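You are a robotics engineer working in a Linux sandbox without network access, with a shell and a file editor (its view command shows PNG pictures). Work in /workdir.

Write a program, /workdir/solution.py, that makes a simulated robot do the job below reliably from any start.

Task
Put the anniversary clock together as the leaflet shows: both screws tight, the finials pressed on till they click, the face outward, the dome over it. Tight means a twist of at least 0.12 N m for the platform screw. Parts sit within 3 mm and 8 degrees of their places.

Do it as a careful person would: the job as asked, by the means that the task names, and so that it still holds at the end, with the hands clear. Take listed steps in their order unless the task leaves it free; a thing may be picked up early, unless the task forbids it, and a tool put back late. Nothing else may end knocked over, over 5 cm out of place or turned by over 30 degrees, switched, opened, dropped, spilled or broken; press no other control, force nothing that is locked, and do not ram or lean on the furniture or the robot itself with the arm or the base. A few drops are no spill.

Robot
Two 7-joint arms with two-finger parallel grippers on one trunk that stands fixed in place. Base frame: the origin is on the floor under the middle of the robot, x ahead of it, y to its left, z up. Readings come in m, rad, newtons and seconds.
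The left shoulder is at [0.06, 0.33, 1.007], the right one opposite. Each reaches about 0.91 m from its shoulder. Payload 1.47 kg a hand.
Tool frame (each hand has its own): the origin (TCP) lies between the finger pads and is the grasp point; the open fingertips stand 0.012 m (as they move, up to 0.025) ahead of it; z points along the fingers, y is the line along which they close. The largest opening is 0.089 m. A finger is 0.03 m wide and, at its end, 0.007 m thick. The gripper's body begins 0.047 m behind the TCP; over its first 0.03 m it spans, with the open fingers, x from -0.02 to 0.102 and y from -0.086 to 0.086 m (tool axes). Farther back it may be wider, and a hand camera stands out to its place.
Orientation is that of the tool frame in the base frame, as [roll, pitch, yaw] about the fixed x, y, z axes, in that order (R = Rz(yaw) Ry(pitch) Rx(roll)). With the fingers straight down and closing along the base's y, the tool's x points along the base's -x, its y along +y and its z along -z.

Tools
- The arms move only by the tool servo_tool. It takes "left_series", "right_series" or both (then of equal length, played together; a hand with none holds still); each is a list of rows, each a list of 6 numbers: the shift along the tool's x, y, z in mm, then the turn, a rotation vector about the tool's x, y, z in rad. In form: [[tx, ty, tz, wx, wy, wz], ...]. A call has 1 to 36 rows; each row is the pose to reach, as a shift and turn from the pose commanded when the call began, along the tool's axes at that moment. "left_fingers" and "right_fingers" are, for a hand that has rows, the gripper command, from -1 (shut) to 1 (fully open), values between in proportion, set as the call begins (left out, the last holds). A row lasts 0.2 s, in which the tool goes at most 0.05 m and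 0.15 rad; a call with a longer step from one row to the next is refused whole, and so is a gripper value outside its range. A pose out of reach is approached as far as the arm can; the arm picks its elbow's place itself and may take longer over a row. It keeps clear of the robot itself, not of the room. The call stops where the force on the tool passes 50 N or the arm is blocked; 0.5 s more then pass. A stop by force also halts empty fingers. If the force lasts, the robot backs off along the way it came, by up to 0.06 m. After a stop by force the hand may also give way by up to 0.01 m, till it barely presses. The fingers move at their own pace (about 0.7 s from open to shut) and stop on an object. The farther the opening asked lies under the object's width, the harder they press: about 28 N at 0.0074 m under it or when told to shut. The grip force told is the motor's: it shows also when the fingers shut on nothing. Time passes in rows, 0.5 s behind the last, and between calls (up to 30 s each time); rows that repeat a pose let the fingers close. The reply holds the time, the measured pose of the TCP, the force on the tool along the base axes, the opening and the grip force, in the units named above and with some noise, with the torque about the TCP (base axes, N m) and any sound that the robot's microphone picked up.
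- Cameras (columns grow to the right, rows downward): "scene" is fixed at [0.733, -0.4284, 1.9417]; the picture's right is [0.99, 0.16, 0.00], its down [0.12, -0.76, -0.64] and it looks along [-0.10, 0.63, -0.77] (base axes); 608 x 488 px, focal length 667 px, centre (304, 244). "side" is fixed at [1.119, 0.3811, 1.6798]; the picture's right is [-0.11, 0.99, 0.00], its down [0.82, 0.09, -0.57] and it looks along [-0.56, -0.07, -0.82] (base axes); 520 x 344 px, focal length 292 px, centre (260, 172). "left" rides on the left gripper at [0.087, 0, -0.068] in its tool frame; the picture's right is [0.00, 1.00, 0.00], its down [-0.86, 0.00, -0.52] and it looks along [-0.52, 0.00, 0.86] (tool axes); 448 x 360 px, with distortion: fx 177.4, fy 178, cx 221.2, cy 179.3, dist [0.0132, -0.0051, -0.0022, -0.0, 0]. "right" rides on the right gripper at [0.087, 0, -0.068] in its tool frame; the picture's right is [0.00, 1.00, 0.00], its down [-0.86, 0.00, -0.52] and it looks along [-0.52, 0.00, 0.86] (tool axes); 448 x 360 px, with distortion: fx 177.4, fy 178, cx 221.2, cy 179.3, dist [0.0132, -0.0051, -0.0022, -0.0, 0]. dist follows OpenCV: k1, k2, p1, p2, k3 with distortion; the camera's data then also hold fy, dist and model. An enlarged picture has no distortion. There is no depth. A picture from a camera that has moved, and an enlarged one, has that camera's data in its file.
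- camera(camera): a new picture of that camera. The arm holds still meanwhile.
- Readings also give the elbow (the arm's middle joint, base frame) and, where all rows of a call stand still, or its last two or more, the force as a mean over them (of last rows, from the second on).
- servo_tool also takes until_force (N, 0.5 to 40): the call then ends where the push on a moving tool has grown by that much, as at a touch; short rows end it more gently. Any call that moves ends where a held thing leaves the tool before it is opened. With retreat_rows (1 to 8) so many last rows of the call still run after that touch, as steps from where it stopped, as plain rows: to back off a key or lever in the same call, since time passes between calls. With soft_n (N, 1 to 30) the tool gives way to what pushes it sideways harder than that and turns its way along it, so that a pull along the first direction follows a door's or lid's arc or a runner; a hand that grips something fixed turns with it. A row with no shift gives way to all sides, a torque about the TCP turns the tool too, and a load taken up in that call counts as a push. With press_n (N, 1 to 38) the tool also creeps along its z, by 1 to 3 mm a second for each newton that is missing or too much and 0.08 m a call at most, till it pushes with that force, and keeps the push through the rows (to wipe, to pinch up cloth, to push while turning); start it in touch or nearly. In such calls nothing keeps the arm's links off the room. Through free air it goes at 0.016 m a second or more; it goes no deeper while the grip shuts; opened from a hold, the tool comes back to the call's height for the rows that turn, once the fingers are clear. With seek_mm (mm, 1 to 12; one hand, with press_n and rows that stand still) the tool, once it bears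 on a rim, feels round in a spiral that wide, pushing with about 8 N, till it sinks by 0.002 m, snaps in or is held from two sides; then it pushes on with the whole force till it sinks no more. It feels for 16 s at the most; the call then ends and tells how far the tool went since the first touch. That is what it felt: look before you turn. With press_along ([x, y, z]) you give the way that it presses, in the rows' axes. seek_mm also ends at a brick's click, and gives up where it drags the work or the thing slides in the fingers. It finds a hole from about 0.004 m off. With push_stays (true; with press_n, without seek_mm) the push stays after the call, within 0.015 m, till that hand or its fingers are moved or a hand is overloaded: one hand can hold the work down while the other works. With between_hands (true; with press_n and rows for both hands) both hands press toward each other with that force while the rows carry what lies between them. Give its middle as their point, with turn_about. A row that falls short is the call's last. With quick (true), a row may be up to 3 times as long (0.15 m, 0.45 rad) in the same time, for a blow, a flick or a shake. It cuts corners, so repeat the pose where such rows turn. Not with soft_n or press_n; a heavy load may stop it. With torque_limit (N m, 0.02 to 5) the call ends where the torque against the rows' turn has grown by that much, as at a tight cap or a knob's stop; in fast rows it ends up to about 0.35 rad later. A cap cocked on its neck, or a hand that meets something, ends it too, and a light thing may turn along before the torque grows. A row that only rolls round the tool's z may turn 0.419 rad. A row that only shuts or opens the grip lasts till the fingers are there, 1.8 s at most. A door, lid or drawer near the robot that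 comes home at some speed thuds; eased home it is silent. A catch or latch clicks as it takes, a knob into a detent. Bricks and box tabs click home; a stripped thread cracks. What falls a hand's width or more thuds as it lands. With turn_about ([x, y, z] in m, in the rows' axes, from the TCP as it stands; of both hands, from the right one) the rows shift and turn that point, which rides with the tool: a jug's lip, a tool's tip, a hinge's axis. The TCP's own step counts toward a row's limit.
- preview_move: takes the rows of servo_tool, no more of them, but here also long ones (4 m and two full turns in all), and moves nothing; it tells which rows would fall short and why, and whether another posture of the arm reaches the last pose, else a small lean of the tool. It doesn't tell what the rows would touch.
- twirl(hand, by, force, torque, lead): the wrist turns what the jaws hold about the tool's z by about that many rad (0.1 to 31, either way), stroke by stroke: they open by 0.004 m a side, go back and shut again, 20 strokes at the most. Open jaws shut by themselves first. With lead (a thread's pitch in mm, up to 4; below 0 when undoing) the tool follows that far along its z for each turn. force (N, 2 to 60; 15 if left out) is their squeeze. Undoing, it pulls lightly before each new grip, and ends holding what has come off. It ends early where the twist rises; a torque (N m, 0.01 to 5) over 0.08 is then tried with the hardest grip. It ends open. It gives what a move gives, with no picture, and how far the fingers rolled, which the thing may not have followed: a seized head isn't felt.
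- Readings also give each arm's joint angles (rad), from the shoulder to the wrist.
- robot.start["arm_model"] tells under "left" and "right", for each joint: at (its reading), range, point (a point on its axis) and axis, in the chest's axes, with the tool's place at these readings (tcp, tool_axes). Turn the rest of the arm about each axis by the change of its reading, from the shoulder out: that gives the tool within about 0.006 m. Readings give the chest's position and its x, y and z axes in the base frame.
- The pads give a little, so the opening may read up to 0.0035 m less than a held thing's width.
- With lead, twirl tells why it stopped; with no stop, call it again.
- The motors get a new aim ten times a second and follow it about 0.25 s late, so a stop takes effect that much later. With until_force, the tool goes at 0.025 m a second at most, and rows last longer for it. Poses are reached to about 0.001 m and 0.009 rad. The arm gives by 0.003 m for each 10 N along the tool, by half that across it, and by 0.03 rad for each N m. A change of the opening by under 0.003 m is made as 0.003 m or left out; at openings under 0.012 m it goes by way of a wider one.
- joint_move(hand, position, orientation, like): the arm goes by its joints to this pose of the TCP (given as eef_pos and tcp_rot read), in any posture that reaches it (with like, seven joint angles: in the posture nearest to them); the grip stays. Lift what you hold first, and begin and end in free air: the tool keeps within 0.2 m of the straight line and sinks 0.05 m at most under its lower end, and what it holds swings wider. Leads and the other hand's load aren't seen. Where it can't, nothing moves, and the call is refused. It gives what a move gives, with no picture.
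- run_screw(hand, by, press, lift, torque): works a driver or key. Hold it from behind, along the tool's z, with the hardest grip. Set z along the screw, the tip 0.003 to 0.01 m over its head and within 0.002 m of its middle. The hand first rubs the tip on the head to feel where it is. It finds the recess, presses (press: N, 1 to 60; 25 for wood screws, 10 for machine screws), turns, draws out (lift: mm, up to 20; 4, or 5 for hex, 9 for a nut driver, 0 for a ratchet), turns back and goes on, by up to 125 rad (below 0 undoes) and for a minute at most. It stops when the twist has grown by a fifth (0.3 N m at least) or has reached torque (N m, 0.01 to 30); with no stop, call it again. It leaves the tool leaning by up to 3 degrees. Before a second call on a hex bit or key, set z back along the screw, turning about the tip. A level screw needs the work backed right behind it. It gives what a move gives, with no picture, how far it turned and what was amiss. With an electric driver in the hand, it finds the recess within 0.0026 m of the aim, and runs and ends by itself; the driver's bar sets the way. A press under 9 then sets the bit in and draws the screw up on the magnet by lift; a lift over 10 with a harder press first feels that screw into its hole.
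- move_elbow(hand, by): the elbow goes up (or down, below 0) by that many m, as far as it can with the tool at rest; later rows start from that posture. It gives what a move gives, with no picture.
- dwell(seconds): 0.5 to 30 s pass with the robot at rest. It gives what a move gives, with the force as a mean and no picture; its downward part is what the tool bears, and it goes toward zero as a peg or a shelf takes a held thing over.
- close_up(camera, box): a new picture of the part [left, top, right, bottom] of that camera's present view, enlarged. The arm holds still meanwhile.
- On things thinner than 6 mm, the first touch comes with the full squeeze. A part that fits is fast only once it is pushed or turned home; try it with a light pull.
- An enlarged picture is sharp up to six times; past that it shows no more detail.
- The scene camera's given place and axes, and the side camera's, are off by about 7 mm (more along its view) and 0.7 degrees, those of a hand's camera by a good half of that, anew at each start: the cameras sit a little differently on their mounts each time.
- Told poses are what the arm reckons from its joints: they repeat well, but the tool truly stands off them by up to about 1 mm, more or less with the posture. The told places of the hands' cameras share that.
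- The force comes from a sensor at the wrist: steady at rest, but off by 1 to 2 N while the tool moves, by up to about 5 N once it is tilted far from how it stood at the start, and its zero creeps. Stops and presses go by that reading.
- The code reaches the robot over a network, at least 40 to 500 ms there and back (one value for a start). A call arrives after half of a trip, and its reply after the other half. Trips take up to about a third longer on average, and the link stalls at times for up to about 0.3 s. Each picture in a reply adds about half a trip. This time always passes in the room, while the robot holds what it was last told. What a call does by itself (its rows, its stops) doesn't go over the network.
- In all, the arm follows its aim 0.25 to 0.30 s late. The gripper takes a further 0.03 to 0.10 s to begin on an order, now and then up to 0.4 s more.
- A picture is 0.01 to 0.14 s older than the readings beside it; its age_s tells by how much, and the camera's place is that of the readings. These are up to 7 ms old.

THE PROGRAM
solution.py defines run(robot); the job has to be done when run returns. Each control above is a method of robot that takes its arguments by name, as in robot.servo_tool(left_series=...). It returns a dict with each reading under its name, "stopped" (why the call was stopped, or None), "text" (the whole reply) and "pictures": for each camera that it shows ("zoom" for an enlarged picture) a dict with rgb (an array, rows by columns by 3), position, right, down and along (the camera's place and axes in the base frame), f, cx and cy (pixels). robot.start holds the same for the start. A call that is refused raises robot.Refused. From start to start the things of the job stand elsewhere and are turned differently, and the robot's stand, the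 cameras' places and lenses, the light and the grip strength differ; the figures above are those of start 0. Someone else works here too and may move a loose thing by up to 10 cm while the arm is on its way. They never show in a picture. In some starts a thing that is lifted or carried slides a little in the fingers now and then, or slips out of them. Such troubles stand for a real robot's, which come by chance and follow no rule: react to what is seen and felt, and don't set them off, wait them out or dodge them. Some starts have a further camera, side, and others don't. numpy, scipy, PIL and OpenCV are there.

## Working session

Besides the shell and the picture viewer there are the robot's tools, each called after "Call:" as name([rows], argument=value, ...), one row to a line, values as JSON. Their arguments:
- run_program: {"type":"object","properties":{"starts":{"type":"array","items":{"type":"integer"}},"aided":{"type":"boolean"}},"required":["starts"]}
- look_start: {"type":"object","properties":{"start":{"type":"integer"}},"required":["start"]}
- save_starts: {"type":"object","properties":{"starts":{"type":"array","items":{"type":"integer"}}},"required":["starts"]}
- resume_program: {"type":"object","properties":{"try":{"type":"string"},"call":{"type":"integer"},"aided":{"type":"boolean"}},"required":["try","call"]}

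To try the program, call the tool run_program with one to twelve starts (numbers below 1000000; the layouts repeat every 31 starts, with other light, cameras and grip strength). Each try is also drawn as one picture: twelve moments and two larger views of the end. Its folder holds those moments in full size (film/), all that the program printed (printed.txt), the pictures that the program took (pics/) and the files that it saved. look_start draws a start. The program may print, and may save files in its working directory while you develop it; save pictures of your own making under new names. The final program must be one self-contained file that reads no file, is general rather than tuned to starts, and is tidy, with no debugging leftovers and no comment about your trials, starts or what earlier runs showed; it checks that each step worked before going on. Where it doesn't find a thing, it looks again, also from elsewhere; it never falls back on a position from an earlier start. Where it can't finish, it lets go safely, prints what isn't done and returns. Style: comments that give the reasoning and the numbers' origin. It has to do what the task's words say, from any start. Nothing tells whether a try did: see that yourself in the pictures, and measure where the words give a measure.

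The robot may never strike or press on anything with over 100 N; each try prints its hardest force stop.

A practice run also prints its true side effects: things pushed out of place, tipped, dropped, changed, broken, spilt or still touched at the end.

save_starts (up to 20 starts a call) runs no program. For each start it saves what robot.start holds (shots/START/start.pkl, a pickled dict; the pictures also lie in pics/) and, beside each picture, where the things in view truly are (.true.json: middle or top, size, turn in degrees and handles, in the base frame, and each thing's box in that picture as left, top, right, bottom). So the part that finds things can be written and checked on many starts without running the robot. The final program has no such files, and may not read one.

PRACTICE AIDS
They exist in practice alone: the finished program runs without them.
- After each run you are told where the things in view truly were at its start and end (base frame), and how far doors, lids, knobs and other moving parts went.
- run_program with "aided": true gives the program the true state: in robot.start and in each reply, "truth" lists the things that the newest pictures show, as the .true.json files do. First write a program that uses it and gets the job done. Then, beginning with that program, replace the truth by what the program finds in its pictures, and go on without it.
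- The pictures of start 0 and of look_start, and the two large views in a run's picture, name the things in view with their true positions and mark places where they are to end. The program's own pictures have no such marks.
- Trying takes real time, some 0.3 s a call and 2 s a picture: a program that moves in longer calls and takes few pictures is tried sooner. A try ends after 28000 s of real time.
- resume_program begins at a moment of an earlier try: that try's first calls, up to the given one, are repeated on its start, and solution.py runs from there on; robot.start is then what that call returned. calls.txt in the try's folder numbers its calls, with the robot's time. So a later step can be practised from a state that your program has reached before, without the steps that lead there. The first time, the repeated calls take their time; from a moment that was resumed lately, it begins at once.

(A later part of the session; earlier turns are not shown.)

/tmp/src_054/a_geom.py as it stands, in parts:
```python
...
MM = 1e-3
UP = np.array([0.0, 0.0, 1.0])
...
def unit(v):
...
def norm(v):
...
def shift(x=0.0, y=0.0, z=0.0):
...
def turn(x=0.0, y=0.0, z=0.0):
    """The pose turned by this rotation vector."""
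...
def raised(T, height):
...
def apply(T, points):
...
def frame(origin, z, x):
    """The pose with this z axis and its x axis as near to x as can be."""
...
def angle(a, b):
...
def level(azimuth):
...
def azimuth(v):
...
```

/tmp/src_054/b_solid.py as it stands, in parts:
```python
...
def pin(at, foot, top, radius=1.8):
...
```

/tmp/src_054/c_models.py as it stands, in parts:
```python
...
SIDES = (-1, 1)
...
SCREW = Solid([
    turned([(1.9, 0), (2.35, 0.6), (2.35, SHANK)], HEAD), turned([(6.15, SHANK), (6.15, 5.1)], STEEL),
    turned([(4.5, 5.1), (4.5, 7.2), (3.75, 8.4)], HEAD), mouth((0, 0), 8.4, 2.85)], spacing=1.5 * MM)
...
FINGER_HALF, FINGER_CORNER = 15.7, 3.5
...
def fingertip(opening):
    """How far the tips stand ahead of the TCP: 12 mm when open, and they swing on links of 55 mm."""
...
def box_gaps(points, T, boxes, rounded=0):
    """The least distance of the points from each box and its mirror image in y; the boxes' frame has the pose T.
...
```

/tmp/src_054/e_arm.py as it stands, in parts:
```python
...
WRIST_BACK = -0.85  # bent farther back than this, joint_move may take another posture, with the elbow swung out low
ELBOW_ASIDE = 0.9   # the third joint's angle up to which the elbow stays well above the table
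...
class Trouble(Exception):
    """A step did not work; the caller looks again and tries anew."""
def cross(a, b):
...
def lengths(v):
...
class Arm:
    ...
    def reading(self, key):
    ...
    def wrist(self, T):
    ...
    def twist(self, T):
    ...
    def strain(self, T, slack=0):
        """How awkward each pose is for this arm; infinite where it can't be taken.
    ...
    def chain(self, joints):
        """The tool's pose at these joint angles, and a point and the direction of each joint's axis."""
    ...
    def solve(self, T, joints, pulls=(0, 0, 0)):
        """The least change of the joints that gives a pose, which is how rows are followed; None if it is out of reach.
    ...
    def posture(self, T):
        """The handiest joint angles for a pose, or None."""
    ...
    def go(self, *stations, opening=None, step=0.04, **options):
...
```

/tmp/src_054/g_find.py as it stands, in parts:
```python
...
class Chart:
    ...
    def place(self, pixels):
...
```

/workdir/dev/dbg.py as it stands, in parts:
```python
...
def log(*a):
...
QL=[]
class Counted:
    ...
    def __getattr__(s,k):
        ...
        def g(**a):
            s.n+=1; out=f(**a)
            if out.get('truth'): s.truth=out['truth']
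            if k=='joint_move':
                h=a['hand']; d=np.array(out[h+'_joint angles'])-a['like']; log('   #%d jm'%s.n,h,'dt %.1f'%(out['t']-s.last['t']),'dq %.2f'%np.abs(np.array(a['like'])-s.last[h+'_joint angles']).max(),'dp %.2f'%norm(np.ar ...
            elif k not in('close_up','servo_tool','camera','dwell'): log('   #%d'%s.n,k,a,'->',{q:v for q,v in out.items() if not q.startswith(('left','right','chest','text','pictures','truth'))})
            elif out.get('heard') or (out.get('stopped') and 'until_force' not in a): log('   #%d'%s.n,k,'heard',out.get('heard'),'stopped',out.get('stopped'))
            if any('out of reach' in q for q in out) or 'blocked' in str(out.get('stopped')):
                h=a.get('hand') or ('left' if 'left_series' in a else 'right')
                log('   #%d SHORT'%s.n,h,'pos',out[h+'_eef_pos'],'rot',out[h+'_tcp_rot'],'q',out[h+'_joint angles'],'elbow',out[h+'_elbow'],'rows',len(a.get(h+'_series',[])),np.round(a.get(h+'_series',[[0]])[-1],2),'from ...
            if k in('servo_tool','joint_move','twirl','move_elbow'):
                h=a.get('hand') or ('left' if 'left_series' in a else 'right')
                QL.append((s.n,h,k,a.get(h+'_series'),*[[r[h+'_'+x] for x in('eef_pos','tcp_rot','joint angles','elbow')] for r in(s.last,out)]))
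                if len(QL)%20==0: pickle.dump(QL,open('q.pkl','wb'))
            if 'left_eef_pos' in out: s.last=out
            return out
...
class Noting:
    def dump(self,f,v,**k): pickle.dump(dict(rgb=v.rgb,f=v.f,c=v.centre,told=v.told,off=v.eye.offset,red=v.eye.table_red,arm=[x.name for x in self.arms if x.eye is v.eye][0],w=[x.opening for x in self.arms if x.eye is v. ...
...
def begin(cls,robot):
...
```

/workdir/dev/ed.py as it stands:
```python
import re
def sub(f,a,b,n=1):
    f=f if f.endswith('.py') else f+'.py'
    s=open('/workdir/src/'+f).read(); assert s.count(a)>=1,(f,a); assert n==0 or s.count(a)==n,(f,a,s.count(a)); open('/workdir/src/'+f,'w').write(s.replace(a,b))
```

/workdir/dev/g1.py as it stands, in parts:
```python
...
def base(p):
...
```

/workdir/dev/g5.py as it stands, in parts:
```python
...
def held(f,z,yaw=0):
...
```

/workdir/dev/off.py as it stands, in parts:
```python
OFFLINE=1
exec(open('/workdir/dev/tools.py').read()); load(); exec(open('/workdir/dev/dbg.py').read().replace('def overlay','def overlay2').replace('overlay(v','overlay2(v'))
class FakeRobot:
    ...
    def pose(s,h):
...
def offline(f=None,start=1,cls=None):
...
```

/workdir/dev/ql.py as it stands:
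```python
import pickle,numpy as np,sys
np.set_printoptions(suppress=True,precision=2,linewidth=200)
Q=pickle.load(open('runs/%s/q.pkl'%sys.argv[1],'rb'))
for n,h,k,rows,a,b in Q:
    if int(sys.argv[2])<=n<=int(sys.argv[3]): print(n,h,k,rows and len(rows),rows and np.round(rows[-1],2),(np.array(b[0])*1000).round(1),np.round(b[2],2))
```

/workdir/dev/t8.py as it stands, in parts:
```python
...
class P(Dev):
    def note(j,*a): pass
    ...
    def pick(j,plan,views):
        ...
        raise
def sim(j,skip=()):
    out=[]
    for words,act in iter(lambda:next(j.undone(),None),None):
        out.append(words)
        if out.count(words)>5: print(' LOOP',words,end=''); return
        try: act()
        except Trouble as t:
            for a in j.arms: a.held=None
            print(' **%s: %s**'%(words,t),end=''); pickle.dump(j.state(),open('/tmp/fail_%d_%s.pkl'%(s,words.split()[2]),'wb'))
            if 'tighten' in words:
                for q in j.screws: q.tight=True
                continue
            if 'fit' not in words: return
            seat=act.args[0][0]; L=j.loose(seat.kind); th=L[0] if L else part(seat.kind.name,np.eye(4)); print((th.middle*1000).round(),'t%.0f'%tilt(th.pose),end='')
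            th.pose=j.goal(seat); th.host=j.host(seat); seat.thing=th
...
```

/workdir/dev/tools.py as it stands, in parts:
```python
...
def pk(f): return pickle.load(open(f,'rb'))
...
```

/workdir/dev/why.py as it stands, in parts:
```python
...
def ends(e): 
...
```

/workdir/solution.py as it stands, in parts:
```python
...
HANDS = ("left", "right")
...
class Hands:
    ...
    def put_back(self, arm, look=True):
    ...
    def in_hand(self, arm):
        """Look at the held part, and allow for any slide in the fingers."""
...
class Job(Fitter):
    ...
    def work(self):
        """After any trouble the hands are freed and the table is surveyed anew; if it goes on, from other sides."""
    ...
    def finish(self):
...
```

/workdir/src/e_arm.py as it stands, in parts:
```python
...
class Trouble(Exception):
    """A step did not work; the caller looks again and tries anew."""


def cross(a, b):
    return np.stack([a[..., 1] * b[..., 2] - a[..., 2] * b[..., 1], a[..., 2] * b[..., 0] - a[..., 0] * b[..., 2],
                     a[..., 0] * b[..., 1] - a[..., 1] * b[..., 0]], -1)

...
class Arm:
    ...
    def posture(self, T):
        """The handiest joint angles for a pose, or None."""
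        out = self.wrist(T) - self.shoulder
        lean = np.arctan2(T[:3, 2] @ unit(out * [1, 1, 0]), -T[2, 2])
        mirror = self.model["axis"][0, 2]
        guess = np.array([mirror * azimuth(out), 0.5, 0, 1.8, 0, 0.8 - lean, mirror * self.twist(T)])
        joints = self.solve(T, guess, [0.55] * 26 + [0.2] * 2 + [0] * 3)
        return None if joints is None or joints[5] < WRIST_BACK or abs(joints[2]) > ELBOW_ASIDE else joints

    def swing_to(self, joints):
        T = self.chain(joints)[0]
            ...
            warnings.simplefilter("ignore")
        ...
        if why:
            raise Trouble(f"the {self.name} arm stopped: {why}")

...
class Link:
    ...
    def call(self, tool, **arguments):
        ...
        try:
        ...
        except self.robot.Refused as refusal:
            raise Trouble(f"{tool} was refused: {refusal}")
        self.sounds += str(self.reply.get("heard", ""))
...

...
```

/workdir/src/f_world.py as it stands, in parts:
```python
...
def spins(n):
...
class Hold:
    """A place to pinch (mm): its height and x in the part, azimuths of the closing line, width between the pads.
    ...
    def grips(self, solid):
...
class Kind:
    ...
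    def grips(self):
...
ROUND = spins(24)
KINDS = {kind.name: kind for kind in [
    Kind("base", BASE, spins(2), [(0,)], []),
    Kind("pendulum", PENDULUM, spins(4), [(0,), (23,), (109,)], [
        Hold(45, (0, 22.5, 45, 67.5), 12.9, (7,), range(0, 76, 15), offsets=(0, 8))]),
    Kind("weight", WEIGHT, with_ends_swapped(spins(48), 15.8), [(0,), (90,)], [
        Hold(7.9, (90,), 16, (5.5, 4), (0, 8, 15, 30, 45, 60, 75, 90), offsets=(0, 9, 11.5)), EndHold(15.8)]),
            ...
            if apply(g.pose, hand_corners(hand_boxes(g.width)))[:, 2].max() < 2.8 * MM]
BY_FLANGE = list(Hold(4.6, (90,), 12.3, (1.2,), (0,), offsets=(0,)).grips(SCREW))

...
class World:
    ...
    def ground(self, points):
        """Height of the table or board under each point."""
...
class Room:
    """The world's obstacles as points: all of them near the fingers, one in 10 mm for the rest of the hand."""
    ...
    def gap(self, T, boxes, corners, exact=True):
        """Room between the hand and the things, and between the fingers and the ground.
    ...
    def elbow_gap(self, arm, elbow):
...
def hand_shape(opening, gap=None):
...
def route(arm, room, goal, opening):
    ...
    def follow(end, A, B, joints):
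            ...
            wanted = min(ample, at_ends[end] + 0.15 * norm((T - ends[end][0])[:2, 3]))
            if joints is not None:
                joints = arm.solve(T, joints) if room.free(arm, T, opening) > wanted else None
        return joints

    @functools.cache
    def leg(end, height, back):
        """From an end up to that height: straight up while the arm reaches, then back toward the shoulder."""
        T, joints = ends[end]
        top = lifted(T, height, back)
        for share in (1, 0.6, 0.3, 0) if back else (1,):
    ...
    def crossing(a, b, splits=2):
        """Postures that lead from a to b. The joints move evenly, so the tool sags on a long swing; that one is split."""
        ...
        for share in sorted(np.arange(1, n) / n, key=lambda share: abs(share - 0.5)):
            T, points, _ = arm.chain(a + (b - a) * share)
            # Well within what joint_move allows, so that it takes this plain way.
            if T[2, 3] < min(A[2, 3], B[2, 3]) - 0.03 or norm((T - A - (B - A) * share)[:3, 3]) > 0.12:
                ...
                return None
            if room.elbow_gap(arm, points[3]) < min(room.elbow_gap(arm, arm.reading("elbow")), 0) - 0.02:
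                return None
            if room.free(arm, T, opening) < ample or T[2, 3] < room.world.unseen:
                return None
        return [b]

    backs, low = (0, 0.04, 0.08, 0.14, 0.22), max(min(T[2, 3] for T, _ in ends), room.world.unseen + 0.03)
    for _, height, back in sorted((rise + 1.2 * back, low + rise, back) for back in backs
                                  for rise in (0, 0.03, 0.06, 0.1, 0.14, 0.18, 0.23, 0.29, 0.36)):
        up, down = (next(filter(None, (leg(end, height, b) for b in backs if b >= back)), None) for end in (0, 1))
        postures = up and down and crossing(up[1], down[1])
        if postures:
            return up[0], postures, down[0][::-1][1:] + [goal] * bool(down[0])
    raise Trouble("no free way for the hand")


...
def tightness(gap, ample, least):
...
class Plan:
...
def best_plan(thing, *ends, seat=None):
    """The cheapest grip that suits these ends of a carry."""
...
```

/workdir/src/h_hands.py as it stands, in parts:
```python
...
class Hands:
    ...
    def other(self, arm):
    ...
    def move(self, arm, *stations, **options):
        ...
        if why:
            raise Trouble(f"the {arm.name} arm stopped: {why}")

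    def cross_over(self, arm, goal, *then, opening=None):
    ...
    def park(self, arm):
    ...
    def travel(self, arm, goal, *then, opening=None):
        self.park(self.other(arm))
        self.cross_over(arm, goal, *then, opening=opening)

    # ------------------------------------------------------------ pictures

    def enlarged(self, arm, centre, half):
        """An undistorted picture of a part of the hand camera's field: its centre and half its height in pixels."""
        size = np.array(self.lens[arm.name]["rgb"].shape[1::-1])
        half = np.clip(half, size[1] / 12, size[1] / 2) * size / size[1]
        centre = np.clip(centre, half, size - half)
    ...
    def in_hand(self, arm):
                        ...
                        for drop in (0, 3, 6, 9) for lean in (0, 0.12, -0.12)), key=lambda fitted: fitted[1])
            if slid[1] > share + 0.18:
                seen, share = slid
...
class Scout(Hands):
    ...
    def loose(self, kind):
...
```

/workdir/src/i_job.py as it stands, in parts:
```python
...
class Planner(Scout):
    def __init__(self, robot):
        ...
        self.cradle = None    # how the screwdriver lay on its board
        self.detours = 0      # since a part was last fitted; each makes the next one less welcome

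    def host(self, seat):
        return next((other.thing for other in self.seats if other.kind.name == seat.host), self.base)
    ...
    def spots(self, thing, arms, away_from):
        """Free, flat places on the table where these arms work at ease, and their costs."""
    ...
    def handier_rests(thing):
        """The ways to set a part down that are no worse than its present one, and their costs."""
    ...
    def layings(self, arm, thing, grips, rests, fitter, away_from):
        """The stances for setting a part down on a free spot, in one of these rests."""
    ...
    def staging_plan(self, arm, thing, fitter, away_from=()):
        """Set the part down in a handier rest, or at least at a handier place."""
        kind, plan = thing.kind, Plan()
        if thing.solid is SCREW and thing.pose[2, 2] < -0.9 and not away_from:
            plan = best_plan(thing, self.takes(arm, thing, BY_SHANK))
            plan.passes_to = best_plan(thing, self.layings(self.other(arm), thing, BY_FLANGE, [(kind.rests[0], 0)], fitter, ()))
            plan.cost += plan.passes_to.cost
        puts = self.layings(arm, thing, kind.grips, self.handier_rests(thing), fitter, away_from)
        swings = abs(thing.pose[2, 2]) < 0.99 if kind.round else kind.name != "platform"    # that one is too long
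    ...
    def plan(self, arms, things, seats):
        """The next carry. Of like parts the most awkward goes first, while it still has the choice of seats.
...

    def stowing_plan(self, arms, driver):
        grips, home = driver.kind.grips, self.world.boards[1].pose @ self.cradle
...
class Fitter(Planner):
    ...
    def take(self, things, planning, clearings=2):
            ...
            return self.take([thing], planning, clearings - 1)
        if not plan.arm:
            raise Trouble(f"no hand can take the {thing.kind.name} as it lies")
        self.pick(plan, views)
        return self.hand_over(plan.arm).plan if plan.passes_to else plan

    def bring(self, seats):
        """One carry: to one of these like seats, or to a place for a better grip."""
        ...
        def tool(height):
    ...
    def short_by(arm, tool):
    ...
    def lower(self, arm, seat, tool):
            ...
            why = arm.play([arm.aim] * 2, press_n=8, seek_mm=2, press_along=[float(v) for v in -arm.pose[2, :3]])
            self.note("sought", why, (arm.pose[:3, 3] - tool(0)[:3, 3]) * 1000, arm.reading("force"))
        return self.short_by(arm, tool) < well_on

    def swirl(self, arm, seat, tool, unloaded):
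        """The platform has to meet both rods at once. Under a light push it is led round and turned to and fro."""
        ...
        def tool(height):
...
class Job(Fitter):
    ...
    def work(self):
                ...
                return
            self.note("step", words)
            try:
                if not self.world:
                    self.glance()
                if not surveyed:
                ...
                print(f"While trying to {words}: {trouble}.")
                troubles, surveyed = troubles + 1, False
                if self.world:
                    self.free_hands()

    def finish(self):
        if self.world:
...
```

```bash
cd /workdir; export OMP_NUM_THREADS=1 OPENBLAS_NUM_THREADS=1; python dev/mont.py 2 1.0 runs/054_start3/n0727_examine_screw?.jpg runs/054_start10/n0630_examine_screw[01].jpg; sed -n '/^LEFT_BOARD/,/^LEAFLET/p' src/c_models.py | cut -c1-170 | head -30; cat > /tmp/c2.py <<'EOF'
import warnings; warnings.simplefilter('ignore')
exec(open('/workdir/dev/off.py').read())
j=offline('/workdir/dev/states/2.pkl',2)
for a,s in zip(j.arms,(1,-1)):
  for x in(.56,.5,.44):
    for h in(.2,.26,.32,.38):
      o=[]
      for b in(1.3,1.57,1.85):
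        for tw in(0,1.57,-1.57,3.1):
            T=frame([x,0,j.world.table+h],level(-s*b),UP)@turn(z=tw); q=a.posture(T)
            out=a.wrist(T)-a.shoulder; lean=np.arctan2(T[:3,2]@unit(out*[1,1,0]),-T[2,2]); m=a.model['axis'][0,2]
            q2=a.solve(T,np.array([m*azimuth(out),.5,0,1.8,0,.8-lean,m*a.twist(T)]),[.55]*26+[.2]*2+[0]*3)
            if tw==0: o.append('%.1f %s %s'%(a.strain(T),q is not None,q2 if q2 is None else q2.round(1)))
      if a.name=='left': print(x,h,*o)
EOF
python /tmp/c2.py
```

```text
LEFT_BOARD = board([
    *[turned([(1.8, 0), (1.8, 8)], WOOD, (x, -90), 8) for x in (-90, -40, 10, 60)],
    *[block((x - 4, x + 4), (55, 95), (0, 9.5), WOOD) for x in (-75, -15)],
    block((68.5, 101.5), 16.5, (0, 7), WOOD), block((55, 95), (80, 90), (0, 9), WOOD)])

RIGHT_BOARD = board([
    *[turned([(1.8, 0), (1.8, 6)], WOOD, (100, y), 8) for y in (40, 95)],
    *[turned([(8, 0), (8, 12.4)], WOOD, (x, -100)) for x in (60, 105)],
    *[block((-104, -14), (y - 2.5, y + 2.5), (0, 7), WOOD) for y in (-70, -110)]])

# An A3 sheet that leans back on its easel; the origin is the middle of its lower edge.
LEAFLET = Solid(
0.56 0.2 0.1 False [ 0.2  0.9 -0.1  1.8 -1.1 -1.4  0.4] 0.1 False [ 0.2  1.1 -0.1  1.4 -1.4 -1.5  0.7] 0.3 True [-0.1  0.7  0.3  1.7  1.3  1.5 -2.4]
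0.56 0.26 0.1 False [ 0.3  0.7 -0.1  1.9 -1.1 -1.4  0.5] 0.1 False [ 0.2  0.9 -0.1  1.4 -1.4 -1.5  0.8] 0.3 True [-0.1  0.6  0.3  1.7  1.4  1.5 -2.3]
0.56 0.32 0.1 False [ 0.3  0.6 -0.2  1.9 -1.2 -1.4  0.7] 0.1 False [ 0.2  0.8 -0.1  1.4 -1.4 -1.5  0.9] 0.3 True [-0.1  0.5  0.3  1.7  1.4  1.6 -2.2]
0.56 0.38 0.1 False [ 0.3  0.5 -0.2  1.8 -1.2 -1.3  0.8] 0.1 False [ 0.3  0.7 -0.2  1.4 -1.4 -1.5  1. ] 0.3 True [-0.1  0.5  0.4  1.6  1.4  1.6 -2.1]
0.5 0.2 0.1 False [ 0.2  0.8  0.   2.1 -1.1 -1.5  0.2] 0.1 False [ 0.2  0.9 -0.   1.8 -1.4 -1.5  0.4] 0.2 True [-0.1  0.6  0.3  1.9  1.4  1.5 -2.5]
0.5 0.26 0.1 False [ 0.2  0.6 -0.   2.2 -1.1 -1.4  0.3] 0.1 False [ 0.2  0.8 -0.1  1.8 -1.4 -1.5  0.6] 0.2 True [-0.1  0.5  0.3  1.9  1.4  1.5 -2.4]
0.5 0.32 0.1 False [ 0.3  0.5 -0.1  2.1 -1.1 -1.4  0.5] 0.1 False [ 0.2  0.6 -0.1  1.8 -1.4 -1.5  0.7] 0.2 True [-0.1  0.3  0.3  1.9  1.4  1.6 -2.3]
0.5 0.38 0.1 False [ 0.3  0.3 -0.1  2.1 -1.2 -1.3  0.7] 0.1 False [ 0.3  0.5 -0.1  1.7 -1.4 -1.5  0.9] 0.2 True [-0.1  0.3  0.3  1.9  1.5  1.6 -2.1]
0.44 0.2 0.1 False [ 0.2  0.7  0.1  2.4 -1.  -1.5  0. ] 0.1 False [ 0.2  0.8  0.   2.1 -1.4 -1.5  0.3] 0.2 True [-0.   0.4  0.2  2.2  1.4  1.5 -2.6]
0.44 0.26 0.1 False [ 0.2  0.5  0.   2.4 -1.1 -1.4  0.2] 0.1 False [ 0.2  0.6 -0.   2.1 -1.4 -1.5  0.4] 0.2 True [-0.   0.3  0.2  2.2  1.5  1.6 -2.5]
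0.44 0.32 0.1 False [ 0.3  0.3 -0.   2.4 -1.1 -1.4  0.4] 0.1 False [ 0.2  0.5 -0.   2.1 -1.4 -1.5  0.6] 0.2 True [ 0.   0.2  0.2  2.2  1.5  1.6 -2.3]
0.44 0.38 0.1 False [ 0.3  0.2 -0.   2.4 -1.2 -1.3  0.6] 0.1 False [ 0.3  0.4 -0.1  2.  -1.4 -1.5  0.7] 0.2 True [ 0.1  0.1  0.1  2.1  1.5  1.6 -2.2]
```

View /tmp/a.png

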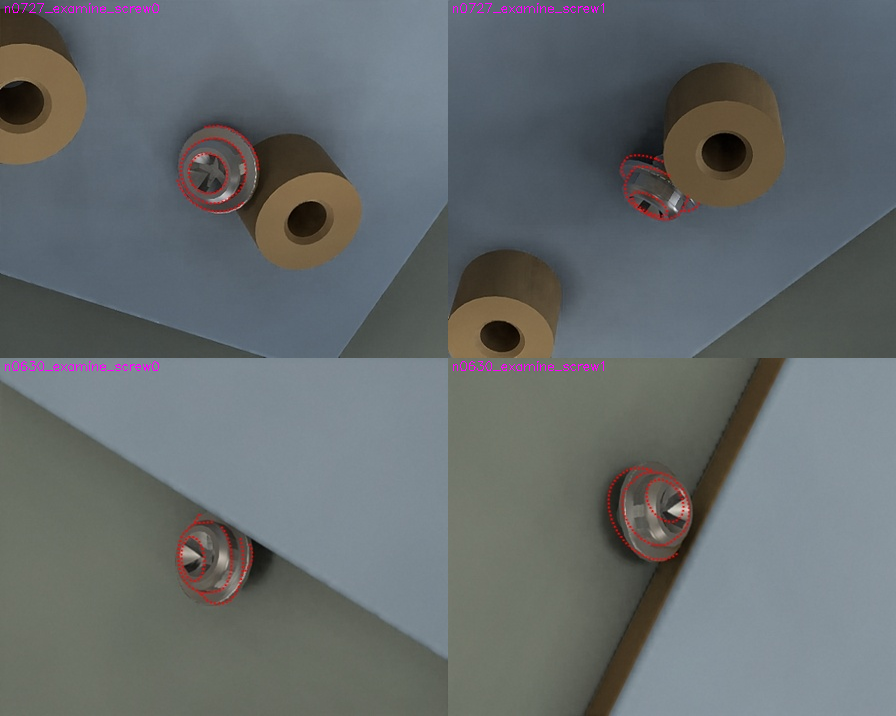

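```bash
cd /workdir; export OMP_NUM_THREADS=1 OPENBLAS_NUM_THREADS=1; grep -n "screw" runs/054_start3/log.txt | sed -n 1,24p | cut -c1-170; cat > /tmp/p3.py <<'EOF'
exec(open('/workdir/dev/ed.py').read())
sub('e_arm','''        joints = self.solve(T, guess, [0.55] * 26 + [0.2] * 2 + [0] * 3)
        return None if joints is None or joints[5] < WRIST_BACK or abs(joints[2]) > ELBOW_ASIDE else joints
''','''        guesses = [guess]
        if T[2, 2] > -0.1:    # a level hand that points sideways needs the forearm rolled a quarter turn
            guesses += [np.r_[guess[:4], 1.4 * s, 1.5, last] for s in SIDES for last in (-1.5, 1.5)]
        for guess in guesses:
            joints = self.solve(T, guess, [0.55] * 26 + [0.2] * 2 + [0] * 3)
            if joints is not None and joints[5] > WRIST_BACK and abs(joints[2]) < ELBOW_ASIDE:
                return joints
        return None
''')
sub('f_world','''BY_FLANGE = list(Hold(4.6, (90,), 12.3, (1.2,), (0,), offsets=(0,)).grips(SCREW))''','''BY_FLANGE = list(Hold(4.6, (90,), 12.3, (1.2,), (0,), offsets=(0, 11)).grips(SCREW))''')
sub('i_job','''            plan.passes_to = best_plan(thing, self.layings(self.other(arm), thing, BY_FLANGE, [(kind.rests[0], 0)], fitter, ()))
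''','''            plan.passes_to = best_plan(thing, self.layings(self.other(arm), thing, BY_FLANGE, self.handier_rests(thing)[:2], fitter, ()))
''')
EOF
python /tmp/p3.py; sed -i 's/^def sim(j,skip=()):/def sim(j,skip=()):\n    if os.environ.get("UPTO"): j.seats=j.seats[:int(os.environ["UPTO"])]/' dev/t8.py; sed -i '2a import os' dev/t8.py;  UPTO=10 python dev/t8.py 0 2 & UPTO=10 python dev/t8.py 8 9; wait
```

```text
15:      screwdriver [ 590. -160.  761.] t81 
26:      screw [577. -88. 753.] t46 
27:      screw [ 580. -313.  753.] t46 
92:      screwdriver [ 590. -160.  761.] t83 
101:      screw [576. -88. 752.] t46 
102:      screw [ 577. -317.  753.] t46 
151:      screwdriver [ 590. -160.  761.] t81 
159:      screw [576. -88. 752.] t47 
160:      screw [ 579. -314.  752.] t46 
281:#616 t=815 without screwdriver 0 8.7805 8.8699
285:#616 t=815 without screwdriver 2 8.7805 8.8699
319:#678 t=899 step fit the screw (2 to go)
320:#678 t=899 plan screw left 1.4801 left 7.6266 staged [ -15.66    0.     24.33    0.   2094.4     0.  ]
324:#687 t=914 examine screw [575.7 -87.4 752.3] tilt 0.0 0.6933
325:#687 t=914 plan screw left 1.4801 left 1.4885 direct [    0.       0.      29.92    -0.   -3141.59    -0.  ]
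327:#691 t=920 last look screw [575.8 -87.2 752.1] tilt 0.0 0.7582 0.8636
328:#694 t=926 grip screw 0.009 0.0108 [-0.07 -0.42 -0.04  0.4   2.02 -3.4 ]
330:#699 t=932 in hand screw [598.9  77.8 852.5] tilt 0.3 0.6078 [-0.11 -0.28 -0.49 -0.    0.45 -0.  ]
337:#707 t=943 step run down screw 2
349:#719 t=1072 step fit the screw (1 to go)
350:#719 t=1072 plan screw right 1.4864 None inf staged None
354:#727 t=1082 examine screw [ 579.4 -312.5  751.9] tilt 40.1 0.7531
355:#727 t=1082 plan screw right 1.4864 None inf staged None
356:#727 t=1082 plan screw right 1.4864 None inf staged None
8: platfo l6.7(t0>0 h0 [663. 421.]) FLIP screw l4.2(t180>0 h0 [635. 359.]) dome r3.1(t0>0 h0 [783.  -8.]) drv l3.2  46s
0: platfo l5.9(t8>0 h0 [394. 879.]) screw l9.5(t180>180 h0 [650. 434.]) screw l8.8(t180>180 h0 [591. 503.]) screw l8.8(t180>180 h0 [649. 448.]) screw l8.8(t180>180 h0 [577. 517.]) screw l8.8(t180>180 h0 [614. 454.]) LOOP fit the screw (2 to go)  61s
2: FLIP screw l4.5(t180>0 h0 [626. 373.]) drv l2.9  49s
9: weight l6.1(t89>90 h0 [588. -32.]) weig r3.3 platfo l8.7(t0>0 h0 [655. 461.]) FLIP screw l4.1(t180>0 h0 [677. 209.]) drv l3.6  67s
```

```bash
cd /workdir; export OMP_NUM_THREADS=1 OPENBLAS_NUM_THREADS=1; cat > /tmp/c2.py <<'EOF'
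import warnings; warnings.simplefilter('ignore')
exec(open('/workdir/dev/off.py').read())
for s in (0,13):
  j=offline('/workdir/dev/states/%d.pkl'%s,s); L,R=j.arms
  print([b.pose[:2,3] for b in j.world.boards],j.base.middle,j.world.top.round(2).tolist()[:8])
  th=j.loose(KINDS['screw'])[0]; print([t.middle for t in j.loose(KINDS['screw'])])
  P,c=j.spots(th,{L,R},()); print(P[:,:2].round(2).tolist(),c,lengths((P-R.shoulder)[:,:2]),lengths((P-L.shoulder)[:,:2]))
  P,c=j.spots(th,{R},()); print(P[:,:2].round(2).tolist(),c,lengths((P-R.shoulder)[:,:2]),lengths((P-L.shoulder)[:,:2]))
EOF
python /tmp/c2.py
```

```text
[array([0.28, 0.67]), array([0.73, 0.26])] [0.45 0.39 0.79] [[1.15, 0.25], [1.15, 0.27], [1.14, 0.3], [1.13, 0.32], [1.1, 0.37], [1.09, 0.4], [1.08, 0.41], [1.05, 0.45]]
[array([0.8 , 0.12, 0.74]), array([0.56, 0.29, 0.75])]
[[0.5, 0.3], [0.64, 0.18], [0.53, 0.27], [0.54, 0.3], [0.68, 0.19], [0.69, 0.12]] [2.23 2.36 2.37 2.62 2.67 2.71] [0.77 0.77 0.76 0.79 0.81 0.77] [0.45 0.6  0.48 0.48 0.63 0.66]
[[0.5, 0.3], [0.64, 0.18], [0.53, 0.27], [0.69, 0.12], [0.54, 0.3], [0.68, 0.17]] [2.23 2.36 2.37 2.39 2.62 2.65] [0.77 0.77 0.76 0.77 0.79 0.8 ] [0.45 0.6  0.48 0.66 0.48 0.64]
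[array([0.28, 0.68]), array([0.71, 0.25])] [0.41 0.44 0.79] [[1.14, 0.24], [1.13, 0.27], [1.13, 0.3], [1.12, 0.32], [1.11, 0.35], [1.09, 0.37], [1.07, 0.41], [1.06, 0.42]]
[array([0.62, 0.27, 0.75]), array([0.57, 0.3 , 0.75])]
[[0.49, 0.3], [0.46, 0.32], [0.64, 0.17], [0.49, 0.33], [0.52, 0.3], [0.53, 0.34]] [1.9  2.01 2.13 2.15 2.22 2.29] [0.76 0.77 0.77 0.79 0.78 0.82] [0.43 0.4  0.61 0.43 0.46 0.47]
[[0.49, 0.3], [0.46, 0.32], [0.64, 0.17], [0.49, 0.33], [0.52, 0.3], [0.53, 0.34]] [1.9  2.01 2.13 2.15 2.22 2.29] [0.76 0.77 0.77 0.79 0.78 0.82] [0.43 0.4  0.61 0.43 0.46 0.47]
```

```bash
cd /workdir; export OMP_NUM_THREADS=1 OPENBLAS_NUM_THREADS=1; cat > /tmp/p4.py <<'EOF'
exec(open('/workdir/dev/ed.py').read())
sub('i_job','''            plan.cost += plan.passes_to.cost
        puts =''','''            plan.cost += plan.passes_to.cost / 4    # there is no other way, so it need not be handy
            if plan.cost < 6:
                return plan
        puts =''')
sub('i_job','''        """Set the part down in a handier rest, or at least at a handier place."""
        kind, plan = thing.kind, Plan()
''','''        """Set the part down in a handier rest, or at least at a handier place."""
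        kind, plan = thing.kind, Plan()
''')
sub('i_job','''    def stowing_plan(self, arms, driver):''','''    def sweep_plan(self, arms, thing):
        """A straight push with the shut fingers that brings a hemmed-in part into the open: arm, first and last pose."""
        world, best = self.world, (np.inf, None)
        points, clear = apply(thing.pose, thing.solid.points), cKDTree(Room(world, [thing]).fine)
        floor, shape = world.ground(points).min(), hand_shape(0.0)
        for arm, spin in itertools.product(arms, ROUND):
            room, way, across = self.room(arm, [thing]), spin[:3, 0], spin[:3, 1]
            rear = ((points - thing.middle) @ way).min() * way + thing.middle
            passed = thing.middle + np.outer(np.arange(0.01, 0.051, 0.01), way)
            # It must stay on its level, and not be driven into anything.
            free = clear.query(passed)[0] - np.abs((points - thing.middle) @ across).max()
            if free.min() < -MM or (world.ground(passed) != floor).any():
                continue
            for (twist, half), lean, aside in itertools.product(((0, 7), (0.5, FINGER_HALF), (1, 7), (1.5, FINGER_HALF)),
                                                                (0, 0.3, 0.6), (0, 0.004, -0.004)):
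                z = np.sin(lean) * unit((rear - arm.shoulder) * [1, 1, 0]) - np.cos(lean) * UP
                T = frame(rear + aside * across - (half + 5) * MM * way, z, across) @ turn(z=twist * np.pi) @ shift(z=-fingertip(0))
                T = raised(T, floor + 1.5 * MM - apply(T, shape[1])[:, 2].min())
                path = [raised(T, 0.04), raised(T, 0.02)] + [shift(*s * way) @ T for s in np.arange(0, 0.046, 0.009)]
                cost = arm.strain(np.array(path)).max() + 2 * lean + 200 * abs(aside) + tightness(free[-1], 0.025, 0.008)
                if cost < best[0]:
                    cost += tightness(min(min(room.gap(P, *shape)) for P in path), 4 * MM, MM)
                    best = min(best, (cost, (arm, T, path[-1])), key=lambda pair: pair[0])
        return best[1]

    def stowing_plan(self, arms, driver):''')
sub('i_job','''        if not plan.arm:
            raise Trouble(f"no hand can take the {thing.kind.name} as it lies")
''','''        if not plan.arm:
            if thing.solid.radius < 0.02:
                self.sweep_out(thing)
            raise Trouble(f"no hand can take the {thing.kind.name} as it lay")
''')
sub('i_job','''    def bring(self, seats):''','''    def sweep_out(self, thing):
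        sweep = self.sweep_plan(self.arms, thing)
        if sweep:
            arm, first, last = sweep
            self.travel(arm, raised(first, 0.04), raised(first, 0.02), opening=0)
            why = arm.go(first, last, step=3 * MM, until_force=4)
            self.note("swept", why, (arm.pose - last)[:3, 3] * 1000)
            self.move(arm, raised(arm.aim, 0.04), step=0.015)

    def bring(self, seats):''')
EOF
python /tmp/p4.py; cat > /tmp/c1.py <<'EOF'
import warnings; warnings.simplefilter('ignore')
exec(open('/workdir/dev/off.py').read())
for f,s in(('/workdir/runs/054_start3/n0727_examine_screw0.pkl',3),):
    j=offline(f,s); d=pk(f); nm='screw'
    th=min(j.loose(KINDS[nm]),key=lambda t:norm(t.pose-d['T0'])); th.pose=d['T']; print(nm,th.middle,th.pose[:3,2])
    t0=time.time(); r=j.sweep_plan(j.arms,th); print(time.time()-t0)
    if r: print(r[0].name,r[1]*[1,1,1,1000],r[2][:3,3]*1000)
    print([apply(j.world.boards[1].pose,np.array([x,-100,0])*MM)*1000 for x in(60,105)])
EOF
python /tmp/c1.py & UPTO=10 python dev/t8.py 0; wait
```

```text
screw [ 0.58 -0.31  0.75] [-0.04  0.64  0.76]
1.1623971462249756
left [[   0.92   -0.17    0.35  544.02]
 [   0.     -0.9    -0.44 -297.75]
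 [   0.39    0.41   -0.83  777.58]
 [   0.      0.      0.   1000.  ]] [ 589.02 -297.75  777.58]
[array([ 580.14, -279.98,  748.01]), array([ 580.11, -324.98,  748.04])]
0: platfo l5.9(t8>0 h0 [394. 879.]) FLIP screw r5.7(t180>46 h0 [530. 275.]) drv l3.0  42s
```

```bash
cd /workdir; export OMP_NUM_THREADS=1 OPENBLAS_NUM_THREADS=1; python - <<'EOF'
s=open('/workdir/src/i_job.py').read()
a=s.index("    def sweep_plan"); b=s.index("    def stowing_plan")
s=s[:a]+'''    def sweep_plan(self, thing):
        """A straight push with the shut fingers that brings a hemmed-in part into the open: arm, first and last pose."""
        world, best, (boxes, corners) = self.world, (np.inf, None), hand_shape(0.0)
        points, others = apply(thing.pose, thing.solid.cloud), cKDTree(Room(world, [thing]).fine)
        floor, rooms = world.ground(points).min(), {arm: self.room(arm, [thing]) for arm in self.arms}
        for arm, way in itertools.product(self.arms, ROUND[:, :3, 0]):
            # It must stay on its level, and not be driven into anything.
            passed, across = [points + s * way for s in (0.005, 0.01, 0.02, 0.03, 0.04)], np.cross(UP, way)
            free = [others.query(moved)[0].min() for moved in passed]
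            if np.diff([others.query(points)[0].min()] + free)[:2].min() < -MM or (world.ground(passed) != floor).any():
                continue
            for spin, lean, aside, height in itertools.product(spins(4), (0, 0.3, 0.6), (0, 4, -4, 8, -8), (2, 5)):
                z = np.sin(lean) * unit((thing.middle - arm.shoulder) * [1, 1, 0]) - np.cos(lean) * UP
                T = frame(thing.middle + aside * MM * across, z, way) @ spin @ shift(z=-fingertip(0))
                T = raised(T, floor + height * MM - apply(T, corners)[:, 2].min())
                path = [shift(*s * way) @ T for s in np.arange(-thing.solid.radius - 0.02, 0.021, 0.008)]
                path = [raised(path[0], 0.04), raised(path[0], 0.02)] + path
                cost = (arm.strain(np.array(path)).max() + 2 * lean + abs(aside) / 8 + height / 8
                        + tightness(min(free[2:]), 0.02, 0.003))
                if cost < best[0] and box_gaps(points, T, boxes[:1], 1)[0] < -2 * MM:
                    cost += tightness(min(min(rooms[arm].gap(P, boxes, corners)) for P in path), 4 * MM, MM)
                    best = min(best, (cost, (arm, path[2], path[-1])), key=lambda pair: pair[0])
        self.note("sweep", best[0])
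        return best[1]

'''+s[b:]
s=s.replace("self.sweep_plan(self.arms, thing)","self.sweep_plan(thing)")
open('/workdir/src/i_job.py','w').write(s)
EOF
sed -i 's/sweep_plan(j.arms,th)/sweep_plan(th)/' /tmp/c1.py; python /tmp/c1.py; python dev/ql.py 054_start17 1075 1100 2>&1 | cut -c1-200 | head -5; grep -n "SHORT\|TROUBLE" runs/054_start17/log.txt | cut -c1-330
```

```text
screw [ 0.58 -0.31  0.75] [-0.04  0.64  0.76]
#0 t=1082 sweep 2.3729
1.3452229499816895
right [[   0.97    0.26    0.    553.09]
 [   0.26   -0.97    0.   -315.38]
 [   0.      0.     -1.    777.38]
 [   0.      0.      0.   1000.  ]] [ 591.73 -305.02  777.38]
[array([ 580.14, -279.98,  748.01]), array([ 580.11, -324.98,  748.04])]
1076 left joint_move None None [ 441.  449. 1207.] [-0.29 -0.16 -0.01  1.52 -0.    1.78  0.  ]
1077 left servo_tool 1 [0. 0. 0. 0. 0. 0.] [ 442.1  448.5 1207. ] [-0.29 -0.16 -0.01  1.51 -0.    1.78  0.  ]
1078 right joint_move None None [ 604.9 -280.  1056.6] [-0.08  0.04  0.1   1.81  0.21  1.06  2.18]
1079 right servo_tool 1 [0. 0. 0. 0. 0. 0.] [ 604.8 -280.2 1056.9] [-0.08  0.04  0.1   1.81  0.21  1.06  2.18]
1092 right joint_move None None [ 655.8  -96.5 1068.1] [ 0.52  0.53 -0.06  1.07 -0.25  1.44 -0.23]
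138:TROUBLE the base is not where it was ['work', 'bring', 'insert', 'look', 'measure_host', 'follow']
226:TROUBLE the platform is no longer where it was ['work', 'bring', 'take', 'pick']
275:TROUBLE the part is nowhere to be seen ['work', 'bring', 'take']
339:TROUBLE the platform is not where it was ['work', 'bring', 'take', 'examine']
424:TROUBLE the screw is not where it was ['work', 'bring', 'take', 'examine']
427:   #1017 SHORT left pos [0.556, 0.4044, 1.0823] rot [-3.035, -0.783, -0.574] q [-2.224, 0.719, 2.094, 2.337, -0.332, 0.524, -0.525] elbow [-0.0091, 0.495, 1.245] rows 13 [ 324.78  -32.09 -317.34   -0.     -0.     -0.  ] from [0.5438, 0.4163, 0.8216] [-3.041, -0.794, -0.564] [-1.578, 0.707, 1.114, 2.594, -0.394, -0.225, -0.83
428:TROUBLE the left arm stopped: stopped in row 9 (left hand): the arm was blocked (upper arm on something outside); the commanded pose is now the measured one ['work', 'survey', 'survey', 'overview', 'travel', 'cross_over', 'move']
500:TROUBLE joint_move was refused: it found no way there; nothing moved ['work', 'bring', 'set_down', 'travel', 'cross_over', 'swing_to', 'use', 'call']
547:TROUBLE joint_move was refused: it found no way there; nothing moved ['work', 'bring', 'set_down', 'travel', 'cross_over', 'swing_to', 'use', 'call']
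594:TROUBLE joint_move was refused: it found no way there; nothing moved ['work', 'bring', 'set_down', 'travel', 'cross_over', 'swing_to', 'use', 'call']
655:TROUBLE joint_move was refused: it found no way there; nothing moved ['work', 'bring', 'set_down', 'travel', 'cross_over', 'swing_to', 'use', 'call']
```

```bash
cd /workdir; export OMP_NUM_THREADS=1 OPENBLAS_NUM_THREADS=1; cat > /tmp/p5.py <<'EOF'
exec(open('/workdir/dev/ed.py').read())
sub('e_arm','''    """A step did not work; the caller looks again and tries anew."""
''','''    """A step did not work; the caller looks again and tries anew."""


class Stuck(Trouble):
    """The arm did not get where it was to go."""
''')
sub('e_arm','''            raise Trouble(f"the {self.name} arm stopped: {why}")''','''            raise Stuck(f"the {self.name} arm stopped: {why}")''')
sub('e_arm','''            raise Trouble(f"{tool} was refused: {refusal}")''','''            raise Stuck(f"{tool} was refused: {refusal}")''')
sub('h_hands','''            raise Trouble(f"the {arm.name} arm stopped: {why}")''','''            raise Stuck(f"the {arm.name} arm stopped: {why}")''')
sub('f_world','''            if joints is not None:
                joints = arm.solve(T, joints) if room.free(arm, T, opening) > wanted else None
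        return joints
''','''            if joints is not None:
                joints = arm.solve(T, joints) if room.free(arm, T, opening) > wanted else None
            if joints is None or not elbow_clear(joints) or abs(joints[2]) > max(ELBOW_ASIDE, abs(ends[end][1][2])) + 0.2:
                return None
        return joints

    def elbow_clear(joints):
        return room.elbow_gap(arm, arm.chain(joints)[1][3]) > min(room.elbow_gap(arm, arm.reading("elbow")), 0) - 0.02
''')
sub('f_world','''            T, points, _ = arm.chain(a + (b - a) * share)
''','''            T = arm.chain(a + (b - a) * share)[0]
''')
sub('f_world','''            if room.elbow_gap(arm, points[3]) < min(room.elbow_gap(arm, arm.reading("elbow")), 0) - 0.02:
                return None
            if room.free(arm, T, opening) < ample or T[2, 3] < room.world.unseen:
                return None
''','''            if not elbow_clear(a + (b - a) * share) or room.free(arm, T, opening) < ample or T[2, 3] < lowest:
                return None
''')
sub('f_world','''    backs, low = (0, 0.04, 0.08, 0.14, 0.22), max(min(T[2, 3] for T, _ in ends), room.world.unseen + 0.03)
    for _, height, back in sorted((rise + 1.2 * back, low + rise, back) for back in backs
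                                  for rise in (0, 0.03, 0.06, 0.1, 0.14, 0.18, 0.23, 0.29, 0.36)):
        up, down = (next(filter(None, (leg(end, height, b) for b in backs if b >= back)), None) for end in (0, 1))
        postures = up and down and crossing(up[1], down[1])
        if postures:
            return up[0], postures, down[0][::-1][1:] + [goal] * bool(down[0])
    raise Trouble("no free way for the hand")
''','''    backs = 0, 0.04, 0.08, 0.14, 0.22
    for lowest in sorted({room.world.unseen, 0}, reverse=True):    # over all that may stand unseen, if the arm can
        low = max(min(T[2, 3] for T, _ in ends), lowest + 0.03)
        for _, height, back in sorted((rise + 1.2 * back, low + rise, back) for back in backs
                                      for rise in (0, 0.03, 0.06, 0.1, 0.14, 0.18, 0.23, 0.29, 0.36)):
            up, down = (next(filter(None, (leg(end, height, b) for b in backs if b >= back)), None) for end in (0, 1))
            postures = up and down and crossing(up[1], down[1])
            if postures:
                return up[0], postures, down[0][::-1][1:] + [goal] * bool(down[0])
    raise Stuck("no free way for the hand")
''')
sub('h_hands','''        self.park(self.other(arm))
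        self.cross_over(arm, goal, *then, opening=opening)
''','''        self.park(self.other(arm))
        try:
            self.cross_over(arm, goal, *then, opening=opening)
        except Stuck as stuck:
            if "stopped" in str(stuck):
                raise
            self.park(arm)    # no way was found, and nothing touched: from the rest there may be one
            self.cross_over(arm, goal, *then, opening=opening)
''')
sub('h_hands','''            if slid[1] > share + 0.18:''','''            if slid[1] > max(share + 0.18, 0.66):''')
sub('i_job','''            self.note("sought", why, (arm.pose[:3, 3] - tool(0)[:3, 3]) * 1000, arm.reading("force"))
        return self.short_by(arm, tool) < well_on
''','''            self.note("sought", why, (arm.pose[:3, 3] - tool(0)[:3, 3]) * 1000, arm.reading("force"))
        # Farther aside than the seek goes, it has slid down beside its pin.
        return self.short_by(arm, tool) < well_on and norm((arm.pose - tool(0))[:2, 3]) < 3 * MM
''')
sub('i_job','''        self.pick(plan, views)
        return self.hand_over''','''        self.latest = plan
        self.pick(plan, views)
        return self.hand_over''')
sub('i_job','''        self.detours = 0      # since a part was last fitted; each makes the next one less welcome
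''','''        self.detours = 0      # since a part was last fitted; each makes the next one less welcome
        self.latest = None    # the plan being carried out
''')
sub('i_job','''            self.note("step", words)
            try:
''','''            self.note("step", words)
            self.latest = None
            try:
''')
sub('i_job','''                troubles, surveyed = troubles + 1, False
''','''                troubles, surveyed = troubles + 1, False
                if isinstance(trouble, Stuck) and self.latest:    # next time, rather with another lean of the hand
                    for grip in self.latest.thing.kind.grips:
                        grip.cost += 0.7 * (angle(grip.pose[:3, 2], self.latest.grip.pose[:3, 2]) < 0.1)
''')
EOF
python /tmp/p5.py; grep -n "jm left\|TROUBLE joint" runs/054_start17/log.txt | grep -B2 "TROUBLE" | head -9| cut -c1-200; sed -n 488,500p runs/054_start17/log.txt | cut -c1-200; UPTO=10 python dev/t8.py 11 & python dev/t8.py 1; wait
```

```text
496:   #1157 jm left dt 2.4 dq 1.40 dp 0.02 miss 0.04 0.5 [-0.   0.5  0.   1.7 -0.3  1.1  0.9]  
497:   #1158 jm left dt 2.6 dq 1.60 dp 0.02 miss 0.01 0.3 [ 0.5  0.5 -0.3  2.1 -1.4  0.9  2.5]  
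500:TROUBLE joint_move was refused: it found no way there; nothing moved ['work', 'bring', 'set_down', 'travel', 'cross_over', 'swing_to', 'use', 'call']
--
543:   #1291 jm left dt 10.8 dq 1.07 dp 0.01 miss 0.03 0.8 [ 0.1  0.5 -0.   1.8 -0.5  0.9  1.2]  
544:   #1292 jm left dt 2.3 dq 1.32 dp 0.01 miss 0.01 0.5 [ 0.5  0.6 -0.3  2.1 -1.5  0.9  2.5]  
547:TROUBLE joint_move was refused: it found no way there; nothing moved ['work', 'bring', 'set_down', 'travel', 'cross_over', 'swing_to', 'use', 'call']
--
590:   #1424 jm left dt 13.0 dq 1.08 dp 0.01 miss 0.03 0.2 [ 0.1  0.5 -0.   1.8 -0.5  0.9  1.2]  
#1155 t=1120 plan screw left 1.4831 left 8.7577 staged [  -11.42     0.      21.87     0.   -1117.01     0.  ]
#1155 t=1120 without dome 0 8.7577 8.7577
#1155 t=1120 plan screw left 1.4831 left 8.7577 staged [  -11.42     0.      21.87     0.   -1117.01     0.  ]
#1155 t=1120 without screwdriver 0 8.7577 8.7577
#1155 t=1120 plan screw left 1.4831 left 8.7577 staged [  -11.42     0.      21.87     0.   -1117.01     0.  ]
#1155 t=1120 without dome 2 8.7577 8.7577
#1155 t=1120 plan screw left 1.4831 left 8.7577 staged [  -11.42     0.      21.87     0.   -1117.01     0.  ]
#1155 t=1120 without screwdriver 2 8.7577 8.7577
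   #1157 jm left dt 2.4 dq 1.40 dp 0.02 miss 0.04 0.5 [-0.   0.5  0.   1.7 -0.3  1.1  0.9]  
   #1158 jm left dt 2.6 dq 1.60 dp 0.02 miss 0.01 0.3 [ 0.5  0.5 -0.3  2.1 -1.4  0.9  2.5]  
#1161 t=1137 last look screw [629.9 384.7 752.2] tilt 180.0 0.7143 0.9342
#1164 t=1142 grip screw 0.0047 0.004 [ 0.02  0.54  0.03 -4.71 -2.02 -3.92]
TROUBLE joint_move was refused: it found no way there; nothing moved ['work', 'bring', 'set_down', 'travel', 'cross_over', 'swing_to', 'use', 'call']
11: weight l6.7(t89>90 h0 [585. -35.]) dome l2.8(t0>0 h0 [758. 590.]) FLIP screw l3.9(t180>0 h0 [642. 356.]) drv l2.9  81s
1: platfo l9.5(t13>0 h0 [604. 181.]) dome l3.0(t0>0 h0 [643. 601.]) drv l2.8 finial r8.5(t90>90 h0 [ 672. -136.]) finial r8.2(t91>90 h0 [582. 118.]) face l9.4(t0>0 h1 [666. 388.])ROUGH  92s
```

```bash
cd /workdir; python - <<'EOF'
s=open('dev/dbg.py').read()
s=s.replace("            s.n+=1; out=f(**a)\n","""            s.n+=1
            try: out=f(**a)
            except s.Refused as e:
                h=a.get('hand','left'); log('   #%d REFUSED'%s.n,k,e,np.array(a.get('like',0)),'from',s.last[h+'_joint angles'],np.array(a.get('position',0)),'other',s.last[HANDS[h=='left']+'_eef_pos']); raise
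""")
open('dev/dbg.py','w').write(s)
EOF
cat > dev/e_flip.py <<'EOF'
class Flip(Dev):
    def insert(j,arm,seat):
        j.in_hand(arm); j.move(arm,raised(arm.aim,.03)); j.in_hand(arm); th=arm.held[0]; j.put_back(arm); th.tries=getattr(th,'tries',0)+1
        if th.tries>=2: seat.thing=th; th.host=j.base; seat.snug=True; j.done_ones=getattr(j,'done_ones',[])+[th]
    def undone(j):
        free=[s for s in j.screws if not s.thing]
        if free: yield 'fit the screw (%d to go)'%len(free), functools.partial(j.bring,free)
    def host(j,seat): return j.base
def run(robot):
    t0=time.time(); j=begin(Flip,robot)
    try: j.work()
    except Exception: print(traceback.format_exc()[-200:]); log(traceback.format_exc())
    try: j.finish()
    except Exception: log(traceback.format_exc())
    pickle.dump(QL,open('q.pkl','wb')); print('calls',j.robot.n,'t %.0f real %.0f'%(j.link.reply['t'],time.time()-t0))
EOF
cat dev/build.py; python dev/build.py dev/dbg.py dev/e_flip.py KEEP=1 MAXT=3; tail -3 solution.py | cut -c1-100; (for i in $(seq 1 40); do sleep 20; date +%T; top -b -n1 | sed -n '3p;8,12p' | cut -c1-90; done > /tmp/top.txt 2>&1 &)
```

```text
import glob,sys,pickle,base64
src=''.join(open(f).read() for f in sorted(glob.glob('/workdir/src/*.py'))).rstrip()+'\n'
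for f in sys.argv[1:]:
    if f.endswith('.pkl'): src+='\nimport pickle,base64\nSTATE=globals().get("STATE",[])+[base64.b64decode(%r)]\n'%base64.b64encode(open(f,'rb').read())
    elif '=' in f: src+='\n'+f+'\n'
    else: src+='\n\n'+open(f).read()
compile(src,'solution.py','exec'); open('/workdir/solution.py','w').write(src); print(len(src.splitlines()),'lines')
2939 lines
KEEP=1

MAXT=3
```

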